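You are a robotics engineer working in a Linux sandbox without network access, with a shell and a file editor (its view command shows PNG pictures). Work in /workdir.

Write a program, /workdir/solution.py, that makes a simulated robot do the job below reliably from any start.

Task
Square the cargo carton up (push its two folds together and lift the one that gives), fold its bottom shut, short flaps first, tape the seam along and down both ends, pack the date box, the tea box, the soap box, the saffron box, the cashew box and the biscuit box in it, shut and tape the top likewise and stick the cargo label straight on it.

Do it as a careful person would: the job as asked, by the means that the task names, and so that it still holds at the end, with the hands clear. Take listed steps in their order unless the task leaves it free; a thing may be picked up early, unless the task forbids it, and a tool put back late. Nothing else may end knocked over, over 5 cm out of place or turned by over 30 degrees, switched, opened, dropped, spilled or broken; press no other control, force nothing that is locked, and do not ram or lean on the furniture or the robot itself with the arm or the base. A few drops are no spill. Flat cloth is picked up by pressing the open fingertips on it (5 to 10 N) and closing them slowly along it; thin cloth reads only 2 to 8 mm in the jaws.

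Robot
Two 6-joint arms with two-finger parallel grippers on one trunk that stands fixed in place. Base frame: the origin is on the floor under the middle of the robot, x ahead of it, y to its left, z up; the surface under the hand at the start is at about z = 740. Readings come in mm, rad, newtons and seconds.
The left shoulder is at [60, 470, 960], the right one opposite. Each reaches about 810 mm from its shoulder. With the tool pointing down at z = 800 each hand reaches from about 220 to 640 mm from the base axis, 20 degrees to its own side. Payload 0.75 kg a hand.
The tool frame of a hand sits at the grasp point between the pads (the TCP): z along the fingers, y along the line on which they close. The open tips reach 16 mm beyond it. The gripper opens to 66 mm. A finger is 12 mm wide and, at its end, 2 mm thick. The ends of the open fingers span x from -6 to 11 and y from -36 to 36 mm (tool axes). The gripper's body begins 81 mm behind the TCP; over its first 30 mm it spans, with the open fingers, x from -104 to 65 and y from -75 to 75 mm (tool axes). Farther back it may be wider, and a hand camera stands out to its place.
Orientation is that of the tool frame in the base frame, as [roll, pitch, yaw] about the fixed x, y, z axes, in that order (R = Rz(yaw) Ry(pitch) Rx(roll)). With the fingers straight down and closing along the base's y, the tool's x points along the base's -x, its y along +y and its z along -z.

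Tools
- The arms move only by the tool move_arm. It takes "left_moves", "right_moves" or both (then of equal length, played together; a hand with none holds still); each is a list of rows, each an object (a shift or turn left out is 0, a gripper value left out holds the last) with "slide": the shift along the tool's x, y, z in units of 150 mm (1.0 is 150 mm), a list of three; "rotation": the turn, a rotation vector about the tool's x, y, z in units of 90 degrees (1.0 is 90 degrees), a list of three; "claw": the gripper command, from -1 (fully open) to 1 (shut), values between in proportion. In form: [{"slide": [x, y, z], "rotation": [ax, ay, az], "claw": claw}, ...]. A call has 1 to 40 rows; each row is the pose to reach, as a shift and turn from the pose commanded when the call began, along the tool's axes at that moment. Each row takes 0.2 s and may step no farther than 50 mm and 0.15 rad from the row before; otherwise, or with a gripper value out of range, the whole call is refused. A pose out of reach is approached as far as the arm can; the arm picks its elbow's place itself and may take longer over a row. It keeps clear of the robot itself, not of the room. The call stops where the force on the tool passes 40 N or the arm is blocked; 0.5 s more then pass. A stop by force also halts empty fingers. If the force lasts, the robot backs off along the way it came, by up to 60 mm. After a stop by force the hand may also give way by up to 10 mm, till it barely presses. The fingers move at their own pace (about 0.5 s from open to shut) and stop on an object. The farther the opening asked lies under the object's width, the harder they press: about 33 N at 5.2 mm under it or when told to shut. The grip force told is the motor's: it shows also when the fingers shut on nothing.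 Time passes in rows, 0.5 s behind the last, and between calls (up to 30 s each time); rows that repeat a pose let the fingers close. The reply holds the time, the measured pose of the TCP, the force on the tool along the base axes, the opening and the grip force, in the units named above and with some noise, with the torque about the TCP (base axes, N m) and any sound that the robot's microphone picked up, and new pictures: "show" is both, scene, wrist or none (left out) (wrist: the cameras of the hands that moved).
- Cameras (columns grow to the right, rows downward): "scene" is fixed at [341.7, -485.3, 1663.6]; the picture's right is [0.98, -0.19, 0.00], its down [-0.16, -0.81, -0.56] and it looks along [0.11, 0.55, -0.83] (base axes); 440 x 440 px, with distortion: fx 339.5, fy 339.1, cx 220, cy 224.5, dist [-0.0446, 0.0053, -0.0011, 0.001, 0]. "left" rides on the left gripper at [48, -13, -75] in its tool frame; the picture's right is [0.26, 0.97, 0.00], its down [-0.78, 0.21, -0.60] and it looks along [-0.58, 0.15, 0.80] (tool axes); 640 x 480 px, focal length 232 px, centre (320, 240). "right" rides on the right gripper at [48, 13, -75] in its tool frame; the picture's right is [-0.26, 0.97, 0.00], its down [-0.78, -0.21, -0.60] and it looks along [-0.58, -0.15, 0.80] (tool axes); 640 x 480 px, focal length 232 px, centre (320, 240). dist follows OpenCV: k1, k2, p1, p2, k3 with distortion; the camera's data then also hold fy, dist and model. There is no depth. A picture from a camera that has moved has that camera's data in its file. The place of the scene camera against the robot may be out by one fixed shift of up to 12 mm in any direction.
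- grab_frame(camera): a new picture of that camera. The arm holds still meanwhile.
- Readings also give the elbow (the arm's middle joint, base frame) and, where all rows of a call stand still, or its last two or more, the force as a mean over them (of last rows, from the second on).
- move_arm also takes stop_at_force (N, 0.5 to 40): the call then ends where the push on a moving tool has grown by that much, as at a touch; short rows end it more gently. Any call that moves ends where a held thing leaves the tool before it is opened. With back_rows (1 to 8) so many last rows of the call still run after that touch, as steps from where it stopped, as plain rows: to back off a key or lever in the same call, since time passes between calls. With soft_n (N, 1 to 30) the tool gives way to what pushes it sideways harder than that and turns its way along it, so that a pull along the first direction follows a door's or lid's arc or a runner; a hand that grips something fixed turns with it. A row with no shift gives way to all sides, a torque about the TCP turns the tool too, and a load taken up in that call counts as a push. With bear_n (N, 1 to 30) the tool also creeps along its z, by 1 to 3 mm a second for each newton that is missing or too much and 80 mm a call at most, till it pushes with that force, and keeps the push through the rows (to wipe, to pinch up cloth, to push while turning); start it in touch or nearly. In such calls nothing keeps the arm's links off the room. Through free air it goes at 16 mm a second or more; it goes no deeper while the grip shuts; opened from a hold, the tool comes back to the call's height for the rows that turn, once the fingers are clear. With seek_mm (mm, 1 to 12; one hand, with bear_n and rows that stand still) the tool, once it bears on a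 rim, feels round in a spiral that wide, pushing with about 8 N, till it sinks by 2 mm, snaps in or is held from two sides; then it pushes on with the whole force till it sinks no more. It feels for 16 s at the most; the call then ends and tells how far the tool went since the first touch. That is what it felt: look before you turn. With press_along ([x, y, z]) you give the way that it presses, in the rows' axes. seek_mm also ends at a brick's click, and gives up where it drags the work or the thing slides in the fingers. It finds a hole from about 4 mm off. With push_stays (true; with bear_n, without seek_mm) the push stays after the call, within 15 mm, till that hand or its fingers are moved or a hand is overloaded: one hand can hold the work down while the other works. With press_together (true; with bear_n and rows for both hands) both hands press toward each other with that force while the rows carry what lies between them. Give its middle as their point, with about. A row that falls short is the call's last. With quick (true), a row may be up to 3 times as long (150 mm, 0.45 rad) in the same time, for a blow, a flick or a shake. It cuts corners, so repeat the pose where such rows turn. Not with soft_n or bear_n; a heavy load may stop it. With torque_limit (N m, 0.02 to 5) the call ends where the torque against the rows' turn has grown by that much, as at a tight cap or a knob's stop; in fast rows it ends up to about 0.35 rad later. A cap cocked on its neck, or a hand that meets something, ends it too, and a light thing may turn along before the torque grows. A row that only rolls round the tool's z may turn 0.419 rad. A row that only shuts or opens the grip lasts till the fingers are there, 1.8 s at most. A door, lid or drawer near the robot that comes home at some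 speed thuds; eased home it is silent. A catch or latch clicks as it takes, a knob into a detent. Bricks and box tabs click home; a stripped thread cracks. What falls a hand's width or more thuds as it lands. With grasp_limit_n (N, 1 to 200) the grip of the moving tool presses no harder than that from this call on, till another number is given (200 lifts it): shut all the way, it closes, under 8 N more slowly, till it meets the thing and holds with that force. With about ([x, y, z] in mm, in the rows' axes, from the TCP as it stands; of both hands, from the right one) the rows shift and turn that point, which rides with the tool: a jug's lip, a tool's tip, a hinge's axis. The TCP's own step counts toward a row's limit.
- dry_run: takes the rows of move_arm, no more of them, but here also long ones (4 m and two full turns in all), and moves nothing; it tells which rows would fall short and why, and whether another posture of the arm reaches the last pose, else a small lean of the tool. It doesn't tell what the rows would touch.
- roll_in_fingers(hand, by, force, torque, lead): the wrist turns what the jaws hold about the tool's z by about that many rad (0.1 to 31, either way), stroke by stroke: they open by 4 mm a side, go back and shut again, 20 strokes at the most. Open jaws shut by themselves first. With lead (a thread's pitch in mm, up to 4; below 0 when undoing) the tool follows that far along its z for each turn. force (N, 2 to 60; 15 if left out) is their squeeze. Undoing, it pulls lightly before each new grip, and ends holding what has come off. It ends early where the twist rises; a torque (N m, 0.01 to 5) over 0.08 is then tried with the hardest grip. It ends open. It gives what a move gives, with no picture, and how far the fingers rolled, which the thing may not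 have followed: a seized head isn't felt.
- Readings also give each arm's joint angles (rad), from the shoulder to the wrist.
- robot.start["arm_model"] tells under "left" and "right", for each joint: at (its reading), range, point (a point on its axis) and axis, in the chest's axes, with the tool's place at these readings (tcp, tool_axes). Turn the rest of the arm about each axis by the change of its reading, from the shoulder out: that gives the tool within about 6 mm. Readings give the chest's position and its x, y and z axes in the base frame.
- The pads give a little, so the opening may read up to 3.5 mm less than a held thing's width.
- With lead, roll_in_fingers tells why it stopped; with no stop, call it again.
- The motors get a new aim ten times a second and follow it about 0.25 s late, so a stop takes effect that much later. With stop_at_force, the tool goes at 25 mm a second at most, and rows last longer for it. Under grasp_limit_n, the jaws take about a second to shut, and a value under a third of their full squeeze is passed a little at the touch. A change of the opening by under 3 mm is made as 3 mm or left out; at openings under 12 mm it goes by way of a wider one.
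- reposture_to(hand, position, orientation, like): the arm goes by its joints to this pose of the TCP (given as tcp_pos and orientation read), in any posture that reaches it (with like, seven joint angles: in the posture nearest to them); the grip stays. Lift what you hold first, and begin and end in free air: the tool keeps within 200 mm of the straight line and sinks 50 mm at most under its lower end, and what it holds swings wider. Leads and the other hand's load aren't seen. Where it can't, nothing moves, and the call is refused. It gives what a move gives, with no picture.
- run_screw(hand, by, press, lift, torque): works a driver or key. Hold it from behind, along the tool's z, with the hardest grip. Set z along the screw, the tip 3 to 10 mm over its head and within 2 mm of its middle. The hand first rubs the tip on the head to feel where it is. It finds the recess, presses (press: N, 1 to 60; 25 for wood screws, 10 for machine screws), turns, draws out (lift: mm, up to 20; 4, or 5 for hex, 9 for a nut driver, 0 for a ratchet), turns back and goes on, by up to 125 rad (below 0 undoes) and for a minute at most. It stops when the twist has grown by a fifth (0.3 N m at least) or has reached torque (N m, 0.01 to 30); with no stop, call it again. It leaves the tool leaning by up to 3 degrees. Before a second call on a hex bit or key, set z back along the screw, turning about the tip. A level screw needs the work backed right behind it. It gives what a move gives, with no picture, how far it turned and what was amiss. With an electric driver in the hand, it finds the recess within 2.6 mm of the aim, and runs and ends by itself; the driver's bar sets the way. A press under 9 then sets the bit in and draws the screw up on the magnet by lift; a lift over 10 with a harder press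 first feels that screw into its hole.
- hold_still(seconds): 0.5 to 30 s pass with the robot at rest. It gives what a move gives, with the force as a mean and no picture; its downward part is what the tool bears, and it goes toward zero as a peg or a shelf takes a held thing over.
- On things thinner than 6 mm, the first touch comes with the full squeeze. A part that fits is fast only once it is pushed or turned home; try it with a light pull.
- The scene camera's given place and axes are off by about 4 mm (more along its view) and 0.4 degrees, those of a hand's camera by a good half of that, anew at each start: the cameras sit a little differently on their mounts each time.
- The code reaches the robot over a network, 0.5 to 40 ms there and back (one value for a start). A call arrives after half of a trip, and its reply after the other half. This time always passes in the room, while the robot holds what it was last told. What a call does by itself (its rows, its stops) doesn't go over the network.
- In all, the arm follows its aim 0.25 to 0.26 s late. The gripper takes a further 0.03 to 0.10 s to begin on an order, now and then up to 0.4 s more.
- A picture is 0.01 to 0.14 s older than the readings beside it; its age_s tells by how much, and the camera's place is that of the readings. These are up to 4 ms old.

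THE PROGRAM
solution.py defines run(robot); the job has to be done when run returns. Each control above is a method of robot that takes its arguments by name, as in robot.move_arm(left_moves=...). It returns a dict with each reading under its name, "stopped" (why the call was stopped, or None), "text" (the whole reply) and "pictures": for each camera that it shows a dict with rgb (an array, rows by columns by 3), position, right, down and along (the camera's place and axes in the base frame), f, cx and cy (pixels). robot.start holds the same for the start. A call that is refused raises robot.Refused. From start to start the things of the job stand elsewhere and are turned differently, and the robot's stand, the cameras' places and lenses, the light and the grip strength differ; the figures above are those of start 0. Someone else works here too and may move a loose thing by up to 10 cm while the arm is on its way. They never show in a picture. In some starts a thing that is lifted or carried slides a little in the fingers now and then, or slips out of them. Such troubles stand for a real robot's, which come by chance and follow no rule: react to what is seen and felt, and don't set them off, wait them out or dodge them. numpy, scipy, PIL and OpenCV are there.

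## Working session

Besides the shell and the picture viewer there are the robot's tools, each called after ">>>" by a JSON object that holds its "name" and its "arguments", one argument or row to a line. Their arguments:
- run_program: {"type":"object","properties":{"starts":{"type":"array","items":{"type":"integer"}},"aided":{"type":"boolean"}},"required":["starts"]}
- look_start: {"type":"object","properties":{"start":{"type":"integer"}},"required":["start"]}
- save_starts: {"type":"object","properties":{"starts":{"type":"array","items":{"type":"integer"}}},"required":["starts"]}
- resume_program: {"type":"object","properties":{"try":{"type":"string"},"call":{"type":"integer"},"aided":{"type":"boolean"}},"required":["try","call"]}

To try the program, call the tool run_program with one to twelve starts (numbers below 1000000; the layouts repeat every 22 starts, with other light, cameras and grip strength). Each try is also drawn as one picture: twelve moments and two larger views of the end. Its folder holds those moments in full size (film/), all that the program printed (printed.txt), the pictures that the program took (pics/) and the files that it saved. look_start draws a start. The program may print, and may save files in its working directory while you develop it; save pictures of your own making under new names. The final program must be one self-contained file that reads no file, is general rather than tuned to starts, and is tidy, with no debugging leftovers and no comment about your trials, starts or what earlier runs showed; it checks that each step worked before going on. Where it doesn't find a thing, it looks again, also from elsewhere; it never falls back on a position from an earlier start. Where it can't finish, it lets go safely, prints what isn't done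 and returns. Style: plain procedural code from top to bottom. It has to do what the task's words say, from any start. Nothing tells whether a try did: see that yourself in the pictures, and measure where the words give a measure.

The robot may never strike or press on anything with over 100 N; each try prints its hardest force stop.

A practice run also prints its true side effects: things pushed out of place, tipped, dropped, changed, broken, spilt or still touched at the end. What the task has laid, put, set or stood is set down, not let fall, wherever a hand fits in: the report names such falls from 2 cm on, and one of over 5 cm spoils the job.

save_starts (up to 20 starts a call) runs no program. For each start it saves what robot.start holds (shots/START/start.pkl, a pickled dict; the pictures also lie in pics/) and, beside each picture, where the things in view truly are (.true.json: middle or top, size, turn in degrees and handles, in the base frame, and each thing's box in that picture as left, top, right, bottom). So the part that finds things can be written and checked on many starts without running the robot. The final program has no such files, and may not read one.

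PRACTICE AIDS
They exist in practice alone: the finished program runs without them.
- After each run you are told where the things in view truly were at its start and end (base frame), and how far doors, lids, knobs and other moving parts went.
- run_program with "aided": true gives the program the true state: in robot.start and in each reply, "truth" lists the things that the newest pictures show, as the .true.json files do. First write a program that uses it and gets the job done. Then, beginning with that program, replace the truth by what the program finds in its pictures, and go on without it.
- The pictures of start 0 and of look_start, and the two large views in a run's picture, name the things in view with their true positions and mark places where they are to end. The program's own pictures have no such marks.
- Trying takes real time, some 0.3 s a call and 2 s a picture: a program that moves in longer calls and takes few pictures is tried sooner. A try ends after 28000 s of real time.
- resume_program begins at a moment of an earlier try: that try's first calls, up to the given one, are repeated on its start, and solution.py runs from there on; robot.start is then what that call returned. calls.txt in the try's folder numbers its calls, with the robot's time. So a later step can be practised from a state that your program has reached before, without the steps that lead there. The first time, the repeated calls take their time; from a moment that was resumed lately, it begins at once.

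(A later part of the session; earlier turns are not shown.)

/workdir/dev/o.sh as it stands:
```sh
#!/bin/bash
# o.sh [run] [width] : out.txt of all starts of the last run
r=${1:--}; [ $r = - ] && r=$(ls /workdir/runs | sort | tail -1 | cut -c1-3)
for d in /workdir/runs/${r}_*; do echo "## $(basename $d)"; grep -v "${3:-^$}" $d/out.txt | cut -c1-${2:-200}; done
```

>>> {"name": "run_program", "arguments": {
  "starts": [1,3,8],
  "aided": true
}}

```text
start 1: the program crashed; ended at 212 s after 113 calls; force stops 0; side effects: none; picture: runs/082_start1/film.png
truly, at the start (base frame, mm): cargo carton middle [430.0, 120.0, 742.0], turned -99.0 degrees; date box middle [340.0, 359.0, 758.0], turned -89.0 degrees; cargo carton inside top [386.0, 127.0, 828.0], turned -99.0 degrees; tea box middle [338.0, 504.0, 760.0], turned 104.0 degrees; soap box middle [477.0, 490.0, 755.0], turned -65.0 degrees; saffron box middle [623.0, 468.0, 751.0], turned 160.0 degrees; cashew box middle [508.0, 306.0, 759.0], turned 14.0 degrees; biscuit box middle [724.0, 367.0, 757.0], turned -143.0 degrees; cargo label middle [371.0, -295.0, 815.0], turned -60.0 degrees; cargo carton back bottom flap middle [311.0, -34.0, 752.0], turned to 0.0 degrees (shut 90.0, open 0.0); cargo carton right bottom flap middle [310.0, -69.0, 745.0], turned to -0.0 degrees (shut 90.0, open 0.0); cargo carton front bottom flap middle [337.0, 134.0, 742.0], turned to 0.0 degrees (shut 90.0, open 0.0); cargo carton back wall middle [404.0, -48.0, 752.0], turned to 178.0 degrees (shut 90.0, open 0.0); cargo carton left bottom flap middle [346.0, 168.0, 749.0], turned to 0.0 degrees (shut 90.0, open 0.0); cargo carton right wall middle [399.0, -83.0, 745.0], turned to 2.0 degrees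 (shut 90.0, open 0.0); cargo carton left wall middle [435.0, 155.0, 749.0], turned to 2.0 degrees (shut 90.0, open 0.0)
truly, at the end (base frame, mm): cargo carton middle [487.0, 44.0, 742.0], turned -79.0 degrees; date box middle [340.0, 359.0, 758.0], turned -89.0 degrees; cargo carton inside top [444.0, 36.0, 830.0], turned -79.0 degrees; tea box middle [338.0, 504.0, 760.0], turned 104.0 degrees; soap box middle [477.0, 490.0, 755.0], turned -65.0 degrees; saffron box middle [623.0, 468.0, 751.0], turned 160.0 degrees; cashew box middle [508.0, 306.0, 759.0], turned 14.0 degrees; biscuit box middle [724.0, 367.0, 757.0], turned -143.0 degrees; cargo label middle [371.0, -295.0, 815.0], turned -60.0 degrees; cargo carton back bottom flap middle [422.0, -112.0, 842.0], turned to -0.1 degrees (shut 90.0, open 0.0); cargo carton back wall middle [514.0, -95.0, 841.0], turned to 146.1 degrees (shut 90.0, open 0.0); cargo carton left bottom flap middle [390.0, 77.0, 794.0], turned to 0.0 degrees (shut 90.0, open 0.0); cargo carton right bottom flap middle [435.0, -160.0, 792.0], turned to 1.8 degrees (shut 90.0, open 0.0); cargo carton left wall middle [478.0, 93.0, 793.0], turned to 33.9 degrees (shut 90.0, open 0.0); cargo carton right wall middle [523.0, -145.0, 790.0], turned to 33.9 degrees (shut 90.0, open 0.0); label feeder middle [393.0, -282.0, 777.0], turned -60.0 degrees
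truly, parts that move: cargo carton back bottom flap turns from 90 (shut) to 0 (open) degrees: 0 at the start, -0.1 to 0 on the way, -0.1 at the end; cargo carton right bottom flap turns from 90 (shut) to 0 (open) degrees: -0 at the start, -0 to 1.8 on the way, 1.8 at the end; cargo carton front bottom flap turns from 90 (shut) to 0 (open) degrees: 0 at the start, 0 to 0 on the way, 0 at the end; cargo carton back wall turns from 90 (shut) to 0 (open) degrees: 178 at the start, 96.7 to 178 on the way, 146.1 at the end; cargo carton left bottom flap turns from 90 (shut) to 0 (open) degrees: 0 at the start, 0 to 0 on the way, 0 at the end; cargo carton right wall turns from 90 (shut) to 0 (open) degrees: 2 at the start, 2 to 83.3 on the way, 33.9 at the end; cargo carton left wall turns from 90 (shut) to 0 (open) degrees: 2 at the start, 2 to 83.3 on the way, 33.9 at the end; cargo carton left top flap turns from 90 (shut) to 0 (open) degrees: 0 at the start, 0 to 0 on the way, 0 at the end
Traceback (most recent call last):
  File "solution.py", line 1215, in run
    try: _run(robot)
         ~~~~^^^^^^^
  File "solution.py", line 1147, in run
    step()
    ~~~~^^
  File "solution.py", line 1202, in wrapped
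    try: step()
         ~~~~^^
  File "solution.py", line 1085, in square
    open_tube(higher)
    ~~~~~~~~~^^^^^^^^
  File "solution.py", line 1078, in open_tube
    see_carton(lies=True)
    ~~~~~~~~~~^^^^^^^^^^^
  File "solution.py", line 1226, in see_carton
    before = CARTON['middle'], heading(CARTON['axes']); r = _see(*a, **k); t = tr('cargo carton'); err = ''
                                                            ~~~~^^^^^^^^^
  File "solution.py", line 939, in see_carton
    need(False, 'the carton is not to be seen as it should be')
    ~~~~^^^^^^^^^^^^^^^^^^^^^^^^^^^^^^^^^^^^^^^^^^^^^^^^^^^^^^^
  File "solution.py", line 1190, in need
    _need(condition, trouble)
    ~~~~~^^^^^^^^^^^^^^^^^^^^
  File "solution.py", line 130, in need
    raise RuntimeError(trouble)
RuntimeError: the carton is not to be seen as it should be

start 3: the program crashed; ended at 350 s after 173 calls; force stops 0; side effects: none; picture: runs/082_start3/film.png
truly, at the start (base frame, mm): cargo carton middle [370.0, 135.0, 742.0], turned -90.0 degrees; date box middle [521.0, 504.0, 758.0], turned 2.0 degrees; cargo carton inside top [325.0, 135.0, 828.0], turned -90.0 degrees; tea box middle [239.0, 525.0, 760.0], turned 174.0 degrees; soap box middle [248.0, 326.0, 755.0], turned -170.0 degrees; saffron box middle [358.0, 539.0, 751.0], turned 24.0 degrees; cashew box middle [583.0, 352.0, 759.0], turned -19.0 degrees; biscuit box middle [385.0, 344.0, 757.0], turned 34.0 degrees; cargo label middle [270.0, -265.0, 815.0], turned -90.0 degrees; cargo carton back bottom flap middle [276.0, -35.0, 752.0], turned to 0.0 degrees (shut 90.0, open 0.0); cargo carton back wall middle [370.0, -35.0, 752.0], turned to 178.0 degrees (shut 90.0, open 0.0); cargo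 carton right bottom flap middle [280.0, -70.0, 745.0], turned to -0.0 degrees (shut 90.0, open 0.0); cargo carton right wall middle [370.0, -70.0, 745.0], turned to 2.0 degrees (shut 90.0, open 0.0); cargo carton front bottom flap middle [276.0, 135.0, 742.0], turned to 0.0 degrees (shut 90.0, open 0.0); cargo carton left bottom flap middle [280.0, 170.0, 749.0], turned to 0.0 degrees (shut 90.0, open 0.0); cargo carton back top flap middle [464.0, -35.0, 752.0], turned to 0.0 degrees (shut 90.0, open 0.0)
truly, at the end (base frame, mm): cargo carton middle [500.0, 89.0, 742.0], turned -91.0 degrees; date box middle [521.0, 504.0, 758.0], turned 2.0 degrees; cargo carton inside top [456.0, 90.0, 828.0], turned -91.0 degrees; tea box middle [239.0, 525.0, 760.0], turned 174.0 degrees; soap box middle [248.0, 326.0, 755.0], turned -170.0 degrees; saffron box middle [358.0, 539.0, 751.0], turned 24.0 degrees; cashew box middle [583.0, 352.0, 759.0], turned -19.0 degrees; biscuit box middle [385.0, 344.0, 757.0], turned 34.0 degrees; cargo label middle [270.0, -265.0, 815.0], turned -90.0 degrees; cargo carton back bottom flap middle [404.0, -63.0, 819.0], turned to -0.0 degrees (shut 90.0, open 0.0); cargo carton back wall middle [498.0, -64.0, 819.0], turned to 154.6 degrees (shut 90.0, open 0.0); cargo carton right bottom flap middle [408.0, -107.0, 778.0], turned to -0.0 degrees (shut 90.0, open 0.0); cargo carton left bottom flap middle [411.0, 135.0, 782.0], turned to 0.0 degrees (shut 90.0, open 0.0); cargo carton right wall middle [498.0, -108.0, 778.0], turned to 25.4 degrees (shut 90.0, open 0.0); cargo carton left wall middle [501.0, 133.0, 782.0], turned to 25.4 degrees (shut 90.0, open 0.0); label feeder middle [296.0, -265.0, 777.0], turned -90.0 degrees
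truly, parts that move: cargo carton back bottom flap turns from 90 (shut) to 0 (open) degrees: 0 at the start, -0.1 to 0 on the way, -0 at the end; cargo carton back wall turns from 90 (shut) to 0 (open) degrees: 178 at the start, 98.5 to 178 on the way, 154.6 at the end; cargo carton right bottom flap turns from 90 (shut) to 0 (open) degrees: -0 at the start, -0 to -0 on the way, -0 at the end; cargo carton right wall turns from 90 (shut) to 0 (open) degrees: 2 at the start, 2 to 81.5 on the way, 25.4 at the end; cargo carton front bottom flap turns from 90 (shut) to 0 (open) degrees: 0 at the start, 0 to 0.3 on the way, 0.2 at the end; cargo carton left bottom flap turns from 90 (shut) to 0 (open) degrees: 0 at the start, 0 to 0 on the way, 0 at the end; cargo carton back top flap turns from 90 (shut) to 0 (open) degrees: 0 at the start, 0 to 0.2 on the way, 0.2 at the end; cargo carton left wall turns from 90 (shut) to 0 (open) degrees: 2 at the start, 2 to 81.5 on the way, 25.4 at the end
Traceback (most recent call last):
  File "solution.py", line 1215, in run
    try: _run(robot)
         ~~~~^^^^^^^
  File "solution.py", line 1147, in run
    step()
    ~~~~^^
  File "solution.py", line 1202, in wrapped
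    try: step()
         ~~~~^^
  File "solution.py", line 1085, in square
    open_tube(higher)
    ~~~~~~~~~^^^^^^^^
  File "solution.py", line 1078, in open_tube
    see_carton(lies=True)
    ~~~~~~~~~~^^^^^^^^^^^
  File "solution.py", line 1226, in see_carton
    before = CARTON['middle'], heading(CARTON['axes']); r = _see(*a, **k); t = tr('cargo carton'); err = ''
                                                            ~~~~^^^^^^^^^
  File "solution.py", line 939, in see_carton
    need(False, 'the carton is not to be seen as it should be')
    ~~~~^^^^^^^^^^^^^^^^^^^^^^^^^^^^^^^^^^^^^^^^^^^^^^^^^^^^^^^
  File "solution.py", line 1190, in need
    _need(condition, trouble)
    ~~~~~^^^^^^^^^^^^^^^^^^^^
  File "solution.py", line 130, in need
    raise RuntimeError(trouble)
RuntimeError: the carton is not to be seen as it should be

start 8: the program crashed; ended at 368 s after 188 calls; force stops 1, the hardest at 40 N; side effects: none; picture: runs/082_start8/film.png
truly, at the start (base frame, mm): cargo carton middle [470.0, 135.0, 742.0], turned -90.0 degrees; date box middle [332.0, 373.0, 758.0], turned -104.0 degrees; cargo carton inside top [425.0, 135.0, 828.0], turned -90.0 degrees; tea box middle [381.0, 504.0, 760.0], turned -41.0 degrees; soap box middle [436.0, 312.0, 755.0], turned -176.0 degrees; saffron box middle [507.0, 466.0, 751.0], turned -133.0 degrees; cashew box middle [668.0, 293.0, 759.0], turned -91.0 degrees; biscuit box middle [719.0, 415.0, 757.0], turned 42.0 degrees; cargo label middle [370.0, -265.0, 815.0], turned -90.0 degrees; cargo carton back bottom flap middle [376.0, -35.0, 752.0], turned to 0.0 degrees (shut 90.0, open 0.0); cargo carton back wall middle [470.0, -35.0, 752.0], turned to 178.0 degrees (shut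 90.0, open 0.0); cargo carton front bottom flap middle [376.0, 135.0, 742.0], turned to 0.0 degrees (shut 90.0, open 0.0); cargo carton left bottom flap middle [380.0, 170.0, 749.0], turned to 0.0 degrees (shut 90.0, open 0.0); cargo carton left wall middle [470.0, 170.0, 749.0], turned to 2.0 degrees (shut 90.0, open 0.0); label feeder middle [396.0, -265.0, 777.0], turned -90.0 degrees; cargo carton back top flap middle [564.0, -35.0, 752.0], turned to 0.0 degrees (shut 90.0, open 0.0)
truly, at the end (base frame, mm): cargo carton middle [486.0, 203.0, 742.0], turned -84.0 degrees; date box middle [332.0, 373.0, 758.0], turned -104.0 degrees; cargo carton inside top [442.0, 198.0, 828.0], turned -84.0 degrees; tea box middle [381.0, 504.0, 760.0], turned -41.0 degrees; soap box middle [432.0, 346.0, 755.0], turned -174.0 degrees; saffron box middle [507.0, 466.0, 751.0], turned -133.0 degrees; cashew box middle [668.0, 293.0, 759.0], turned -91.0 degrees; biscuit box middle [719.0, 415.0, 757.0], turned 42.0 degrees; cargo label middle [370.0, -265.0, 815.0], turned -90.0 degrees; cargo carton left wall middle [481.0, 245.0, 780.0], turned to 23.7 degrees (shut 90.0, open 0.0); cargo carton left top flap middle [571.0, 255.0, 780.0], turned to 0.0 degrees (shut 90.0, open 0.0); cargo carton left bottom flap middle [392.0, 235.0, 780.0], turned to 0.0 degrees (shut 90.0, open 0.0); cargo carton front top flap middle [579.0, 213.0, 742.0], turned to 0.8 degrees (shut 90.0, open 0.0); cargo carton front bottom flap middle [393.0, 192.0, 742.0], turned to 0.0 degrees (shut 90.0, open 0.0); label feeder middle [396.0, -265.0, 777.0], turned -90.0 degrees; red tape gun middle [623.0, -371.0, 769.0], turned 80.0 degrees
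truly, parts that move: cargo carton back bottom flap turns from 90 (shut) to 0 (open) degrees: 0 at the start, -0.3 to 0 on the way, -0.3 at the end; cargo carton back wall turns from 90 (shut) to 0 (open) degrees: 178 at the start, 98.1 to 178 on the way, 156.3 at the end; cargo carton front bottom flap turns from 90 (shut) to 0 (open) degrees: 0 at the start, 0 to 0 on the way, 0 at the end; cargo carton left bottom flap turns from 90 (shut) to 0 (open) degrees: 0 at the start, 0 to 0 on the way, 0 at the end; cargo carton left wall turns from 90 (shut) to 0 (open) degrees: 2 at the start, 2 to 81.9 on the way, 23.7 at the end; cargo carton back top flap turns from 90 (shut) to 0 (open) degrees: 0 at the start, 0 to 0.1 on the way, 0.1 at the end; cargo carton left top flap turns from 90 (shut) to 0 (open) degrees: 0 at the start, 0 to 0 on the way, 0 at the end; cargo carton front top flap turns from 90 (shut) to 0 (open) degrees: 0 at the start, 0 to 1 on the way, 0.8 at the end
Traceback (most recent call last):
  File "solution.py", line 1215, in run
    try: _run(robot)
         ~~~~^^^^^^^
  File "solution.py", line 1147, in run
    step()
    ~~~~^^
  File "solution.py", line 1202, in wrapped
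    try: step()
         ~~~~^^
  File "solution.py", line 1085, in square
    open_tube(higher)
    ~~~~~~~~~^^^^^^^^
  File "solution.py", line 1047, in open_tube
    travel('right', right_fold(place, start, -22, 50), *arc, gap=0)
    ~~~~~~^^^^^^^^^^^^^^^^^^^^^^^^^^^^^^^^^^^^^^^^^^^^^^^^^^^^^^^^^
  File "solution.py", line 446, in travel
    need(run is not None, 'a pose is out of the %s arm\'s reach' % hand)
    ~~~~^^^^^^^^^^^^^^^^^^^^^^^^^^^^^^^^^^^^^^^^^^^^^^^^^^^^^^^^^^^^^^^^
  File "solution.py", line 1190, in need
    _need(condition, trouble)
    ~~~~~^^^^^^^^^^^^^^^^^^^^
  File "solution.py", line 130, in need
    raise RuntimeError(trouble)
RuntimeError: a pose is out of the right arm's reach
```

```bash
cd /workdir; dev/o.sh
```

```text
## 082_start1
0 == survey 0 s
38 gauge [ 3.2 -3.2  0. ]
50 locate gun [ 603.8 -445.8   64.6] off inf err [ 2.   1.  -0.4] calls 3
51 == square 109 s
51 drag carton [426.8 123.2  -8.7] [460. 130.  12.]
63 locate carton [447.8 129.3  11.1] off 12 err [21.   6.1 20.1] calls 0
63 drag carton [447.8 129.3  11.1] [460. 130.  12.]
68 locate carton [449.3 131.7  10.8] off 3 err [22.5  8.5 19.8] calls 0
75 locate carton [457.5 129.9  11.9] off 3 err [30.7  6.7 20.9] calls 0
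80 see open_tube [477.   48.4 744.7] 103 skew 89 [0 0 0 0] moved 3 err [ 0.7  0.2 -0.2] -0.4 true wall [2.0] tilt 0 
113 NEED see_carton/see_carton/need:1189 the carton is not to be seen as it should be
## 082_start3
0 == survey 0 s
38 gauge [ 4.6 -1.7  0. ]
50 locate label [ 263.3 -266.6   -0.4] off inf err [-2.1 -3.4 -0.4] calls 3
51 locate soap [244.6 322.4   4.2] off inf err [ 1.2 -5.4 -5.8] calls 0
51 == square 111 s
51 drag carton [365.4 136.7  -0.6] [480. 150.   0.]
63 locate carton [474.3 147.4   1.3] off 6 err [108.9  10.7   1.3] calls 0
68 see open_tube [474.8  63.6 745.8] 91 skew 88 [0 0 0 0] moved 2 err [ 1.1 -0.2 -0.2] -0.1 true wall [2.0] tilt 0 
89 see open_tube [483.  -36.8 777.6] 90 skew 66 [0 0 0 0] moved 68 err [ 1.6 -1.7 -0.2] -1.0 true wall [24.400000000000006] tilt 0 
94 see open_tube [482.7 -34.6 777.5] 90 skew 66 [0 0 0 0] moved 2 err [ 0.9  0.6 -0.2] -0.6 true wall [24.400000000000006] tilt 0 
113 see open_tube [489.  -35.8 776.7] 90 skew 67 [0 0 0 0] moved 67 err [ 2.1 -1.3 -0.2] -0.4 true wall [23.900000000000006] tilt 0 
118 see open_tube [488.3 -34.3 776.9] 89 skew 67 [0 0 0 0] moved 2 err [ 1.8  0.2 -0.2] -0.6 true wall [23.900000000000006] tilt 0 
137 see open_tube [492.5 -38.4 778. ] 89 skew 66 [0 0 0 0] moved 68 err [ 0.7 -0.5 -0.2] -0.1 true wall [24.80000000000001] tilt 0 
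142 see open_tube [492.6 -36.3 777.7] 89 skew 66 [0 0 0 0] moved 2 err [ 0.1  1.8 -0.2] 0.4 true wall [24.80000000000001] tilt 0 
173 NEED see_carton/see_carton/need:1189 the carton is not to be seen as it should be
## 082_start8
0 == survey 0 s
38 gauge [-3.9  0.7  0. ]
50 locate gun [ 698.4 -232.5  221.9] off inf err [ 70.5 234.2 -38.1] calls 3
51 == square 110 s
51 drag carton [473.9 134.3  -0.1] [460. 110.  12.]
63 locate carton [458.2 116.6   9.6] off 7 err [-1.7 -0.7  0.6] calls 0
63 drag carton [458.2 116.6   9.6] [460. 110.  12.]
75 drag carton [458.1 113.   11. ] [460. 110.  12.]
92 see open_tube [476.9  30.6 745.2] 101 skew 89 [0 0 0 0] moved 3 err [ 1.   0.7 -0.2] -0.1 true wall [2.0] tilt 0 
113 see open_tube [494.7 -25.9 787. ] 100 skew 59 [0 0 0 0] moved 56 err [ 0.7  0.8 -1.2] 0.5 true wall [31.80000000000001] tilt 1 
118 see open_tube [494.4 -22.6 786.6] 100 skew 59 [0 0 0 0] moved 3 err [ 0.2  4.3 -1.2] 0.7 true wall [31.80000000000001] tilt 1 
136 see open_tube [500.4 -30.  787. ] 99 skew 59 [0 0 0 0] moved 57 err [ 1.3  0.9 -1.2] -0.2 true wall [31.69999999999999] tilt 1 
141 see open_tube [500.1 -26.5 786.5] 99 skew 60 [0 0 0 0] moved 4 err [ 0.8  4.7 -1.2] -0.1 true wall [31.69999999999999] tilt 1 
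159 see open_tube [505.3 -30.2 786.8] 98 skew 59 [0 0 0 0] moved 57 err [ 0.4  1.  -1.2] -0.1 true wall [31.69999999999999] tilt 1 
168 see open_tube [503.  -29.5 787.3] 98 skew 59 [0 0 0 0] moved 3 err [-2.   1.4 -1.2] -0.1 true wall [31.69999999999999] tilt 1 
170 !! open_tube/table_under/record:1168 stopped in row 5 (left hand): the force on the tool passed its limit at 40 N (the readings are from after the stop); the commanded pose is now the measured one
187 see open_tube [498.  127.3 777.2] 97 skew 67 [0 0 0 0] moved 130 err [-0.8  2.5 -0.2] 0.6 true wall [23.7] tilt 0 
188 NEED open_tube/travel/need:1189 a pose is out of the right arm's reach
```

```bash
cd /workdir; ls; wc -l src/*.py dev/*.py
```

```text
__pycache__
dev
m1.png
m2.png
pics
runs
shots
solution.py
src
start0
v.png
   459 src/p1.py
   338 src/p2.py
   158 src/p3.py
   185 src/p4.py
     7 src/p9.py
    21 dev/camerr.py
    54 dev/dr.py
     6 dev/drstubs.py
    59 dev/dry.py
    26 dev/e1.py
    12 dev/e10.py
    20 dev/e11.py
    19 dev/e12.py
    12 dev/e13.py
    17 dev/e14.py
    13 dev/e15.py
    17 dev/e16.py
    15 dev/e17.py
    25 dev/e18.py
    20 dev/e19.py
    25 dev/e2.py
    15 dev/e20.py
     7 dev/e21.py
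    13 dev/e22.py
    11 dev/e23.py
    33 dev/e24.py
    22 dev/e25.py
    12 dev/e26.py
    13 dev/e27.py
     6 dev/e28.py
     6 dev/e29.py
    26 dev/e3.py
     6 dev/e30.py
     7 dev/e31.py
     8 dev/e32.py
     7 dev/e33.py
    15 dev/e34.py
    23 dev/e35.py
    33 dev/e36.py
    13 dev/e37.py
    23 dev/e38.py
    17 dev/e39.py
    11 dev/e4.py
     8 dev/e40.py
    13 dev/e41.py
    33 dev/e42.py
    11 dev/e43.py
    10 dev/e44.py
    10 dev/e45.py
    21 dev/e46.py
     7 dev/e47.py
    29 dev/e48.py
    19 dev/e49.py
    20 dev/e5.py
    26 dev/e50.py
    20 dev/e6.py
    14 dev/e7.py
    18 dev/e8.py
    14 dev/e9.py
    30 dev/fr.py
    22 dev/fr2.py
    39 dev/fx.py
    25 dev/fx2.py
    13 dev/fx3.py
    27 dev/fx4.py
    43 dev/gun.py
    70 dev/harness.py
    50 dev/kin.py
    11 dev/layouts.py
    43 dev/lib.py
    29 dev/lib0.py
    23 dev/mont.py
   196 dev/mot.py
   171 dev/mot_old.py
    15 dev/off.py
    24 dev/probes.py
   174 dev/steps.py
    51 dev/t.py
    10 dev/t2.py
    10 dev/t3.py
    26 dev/t4.py
     9 dev/t5.py
    77 dev/truecam.py
    20 dev/up.py
    17 dev/v.py
   128 dev/vis.py
    97 dev/world.py
  3558 total
```

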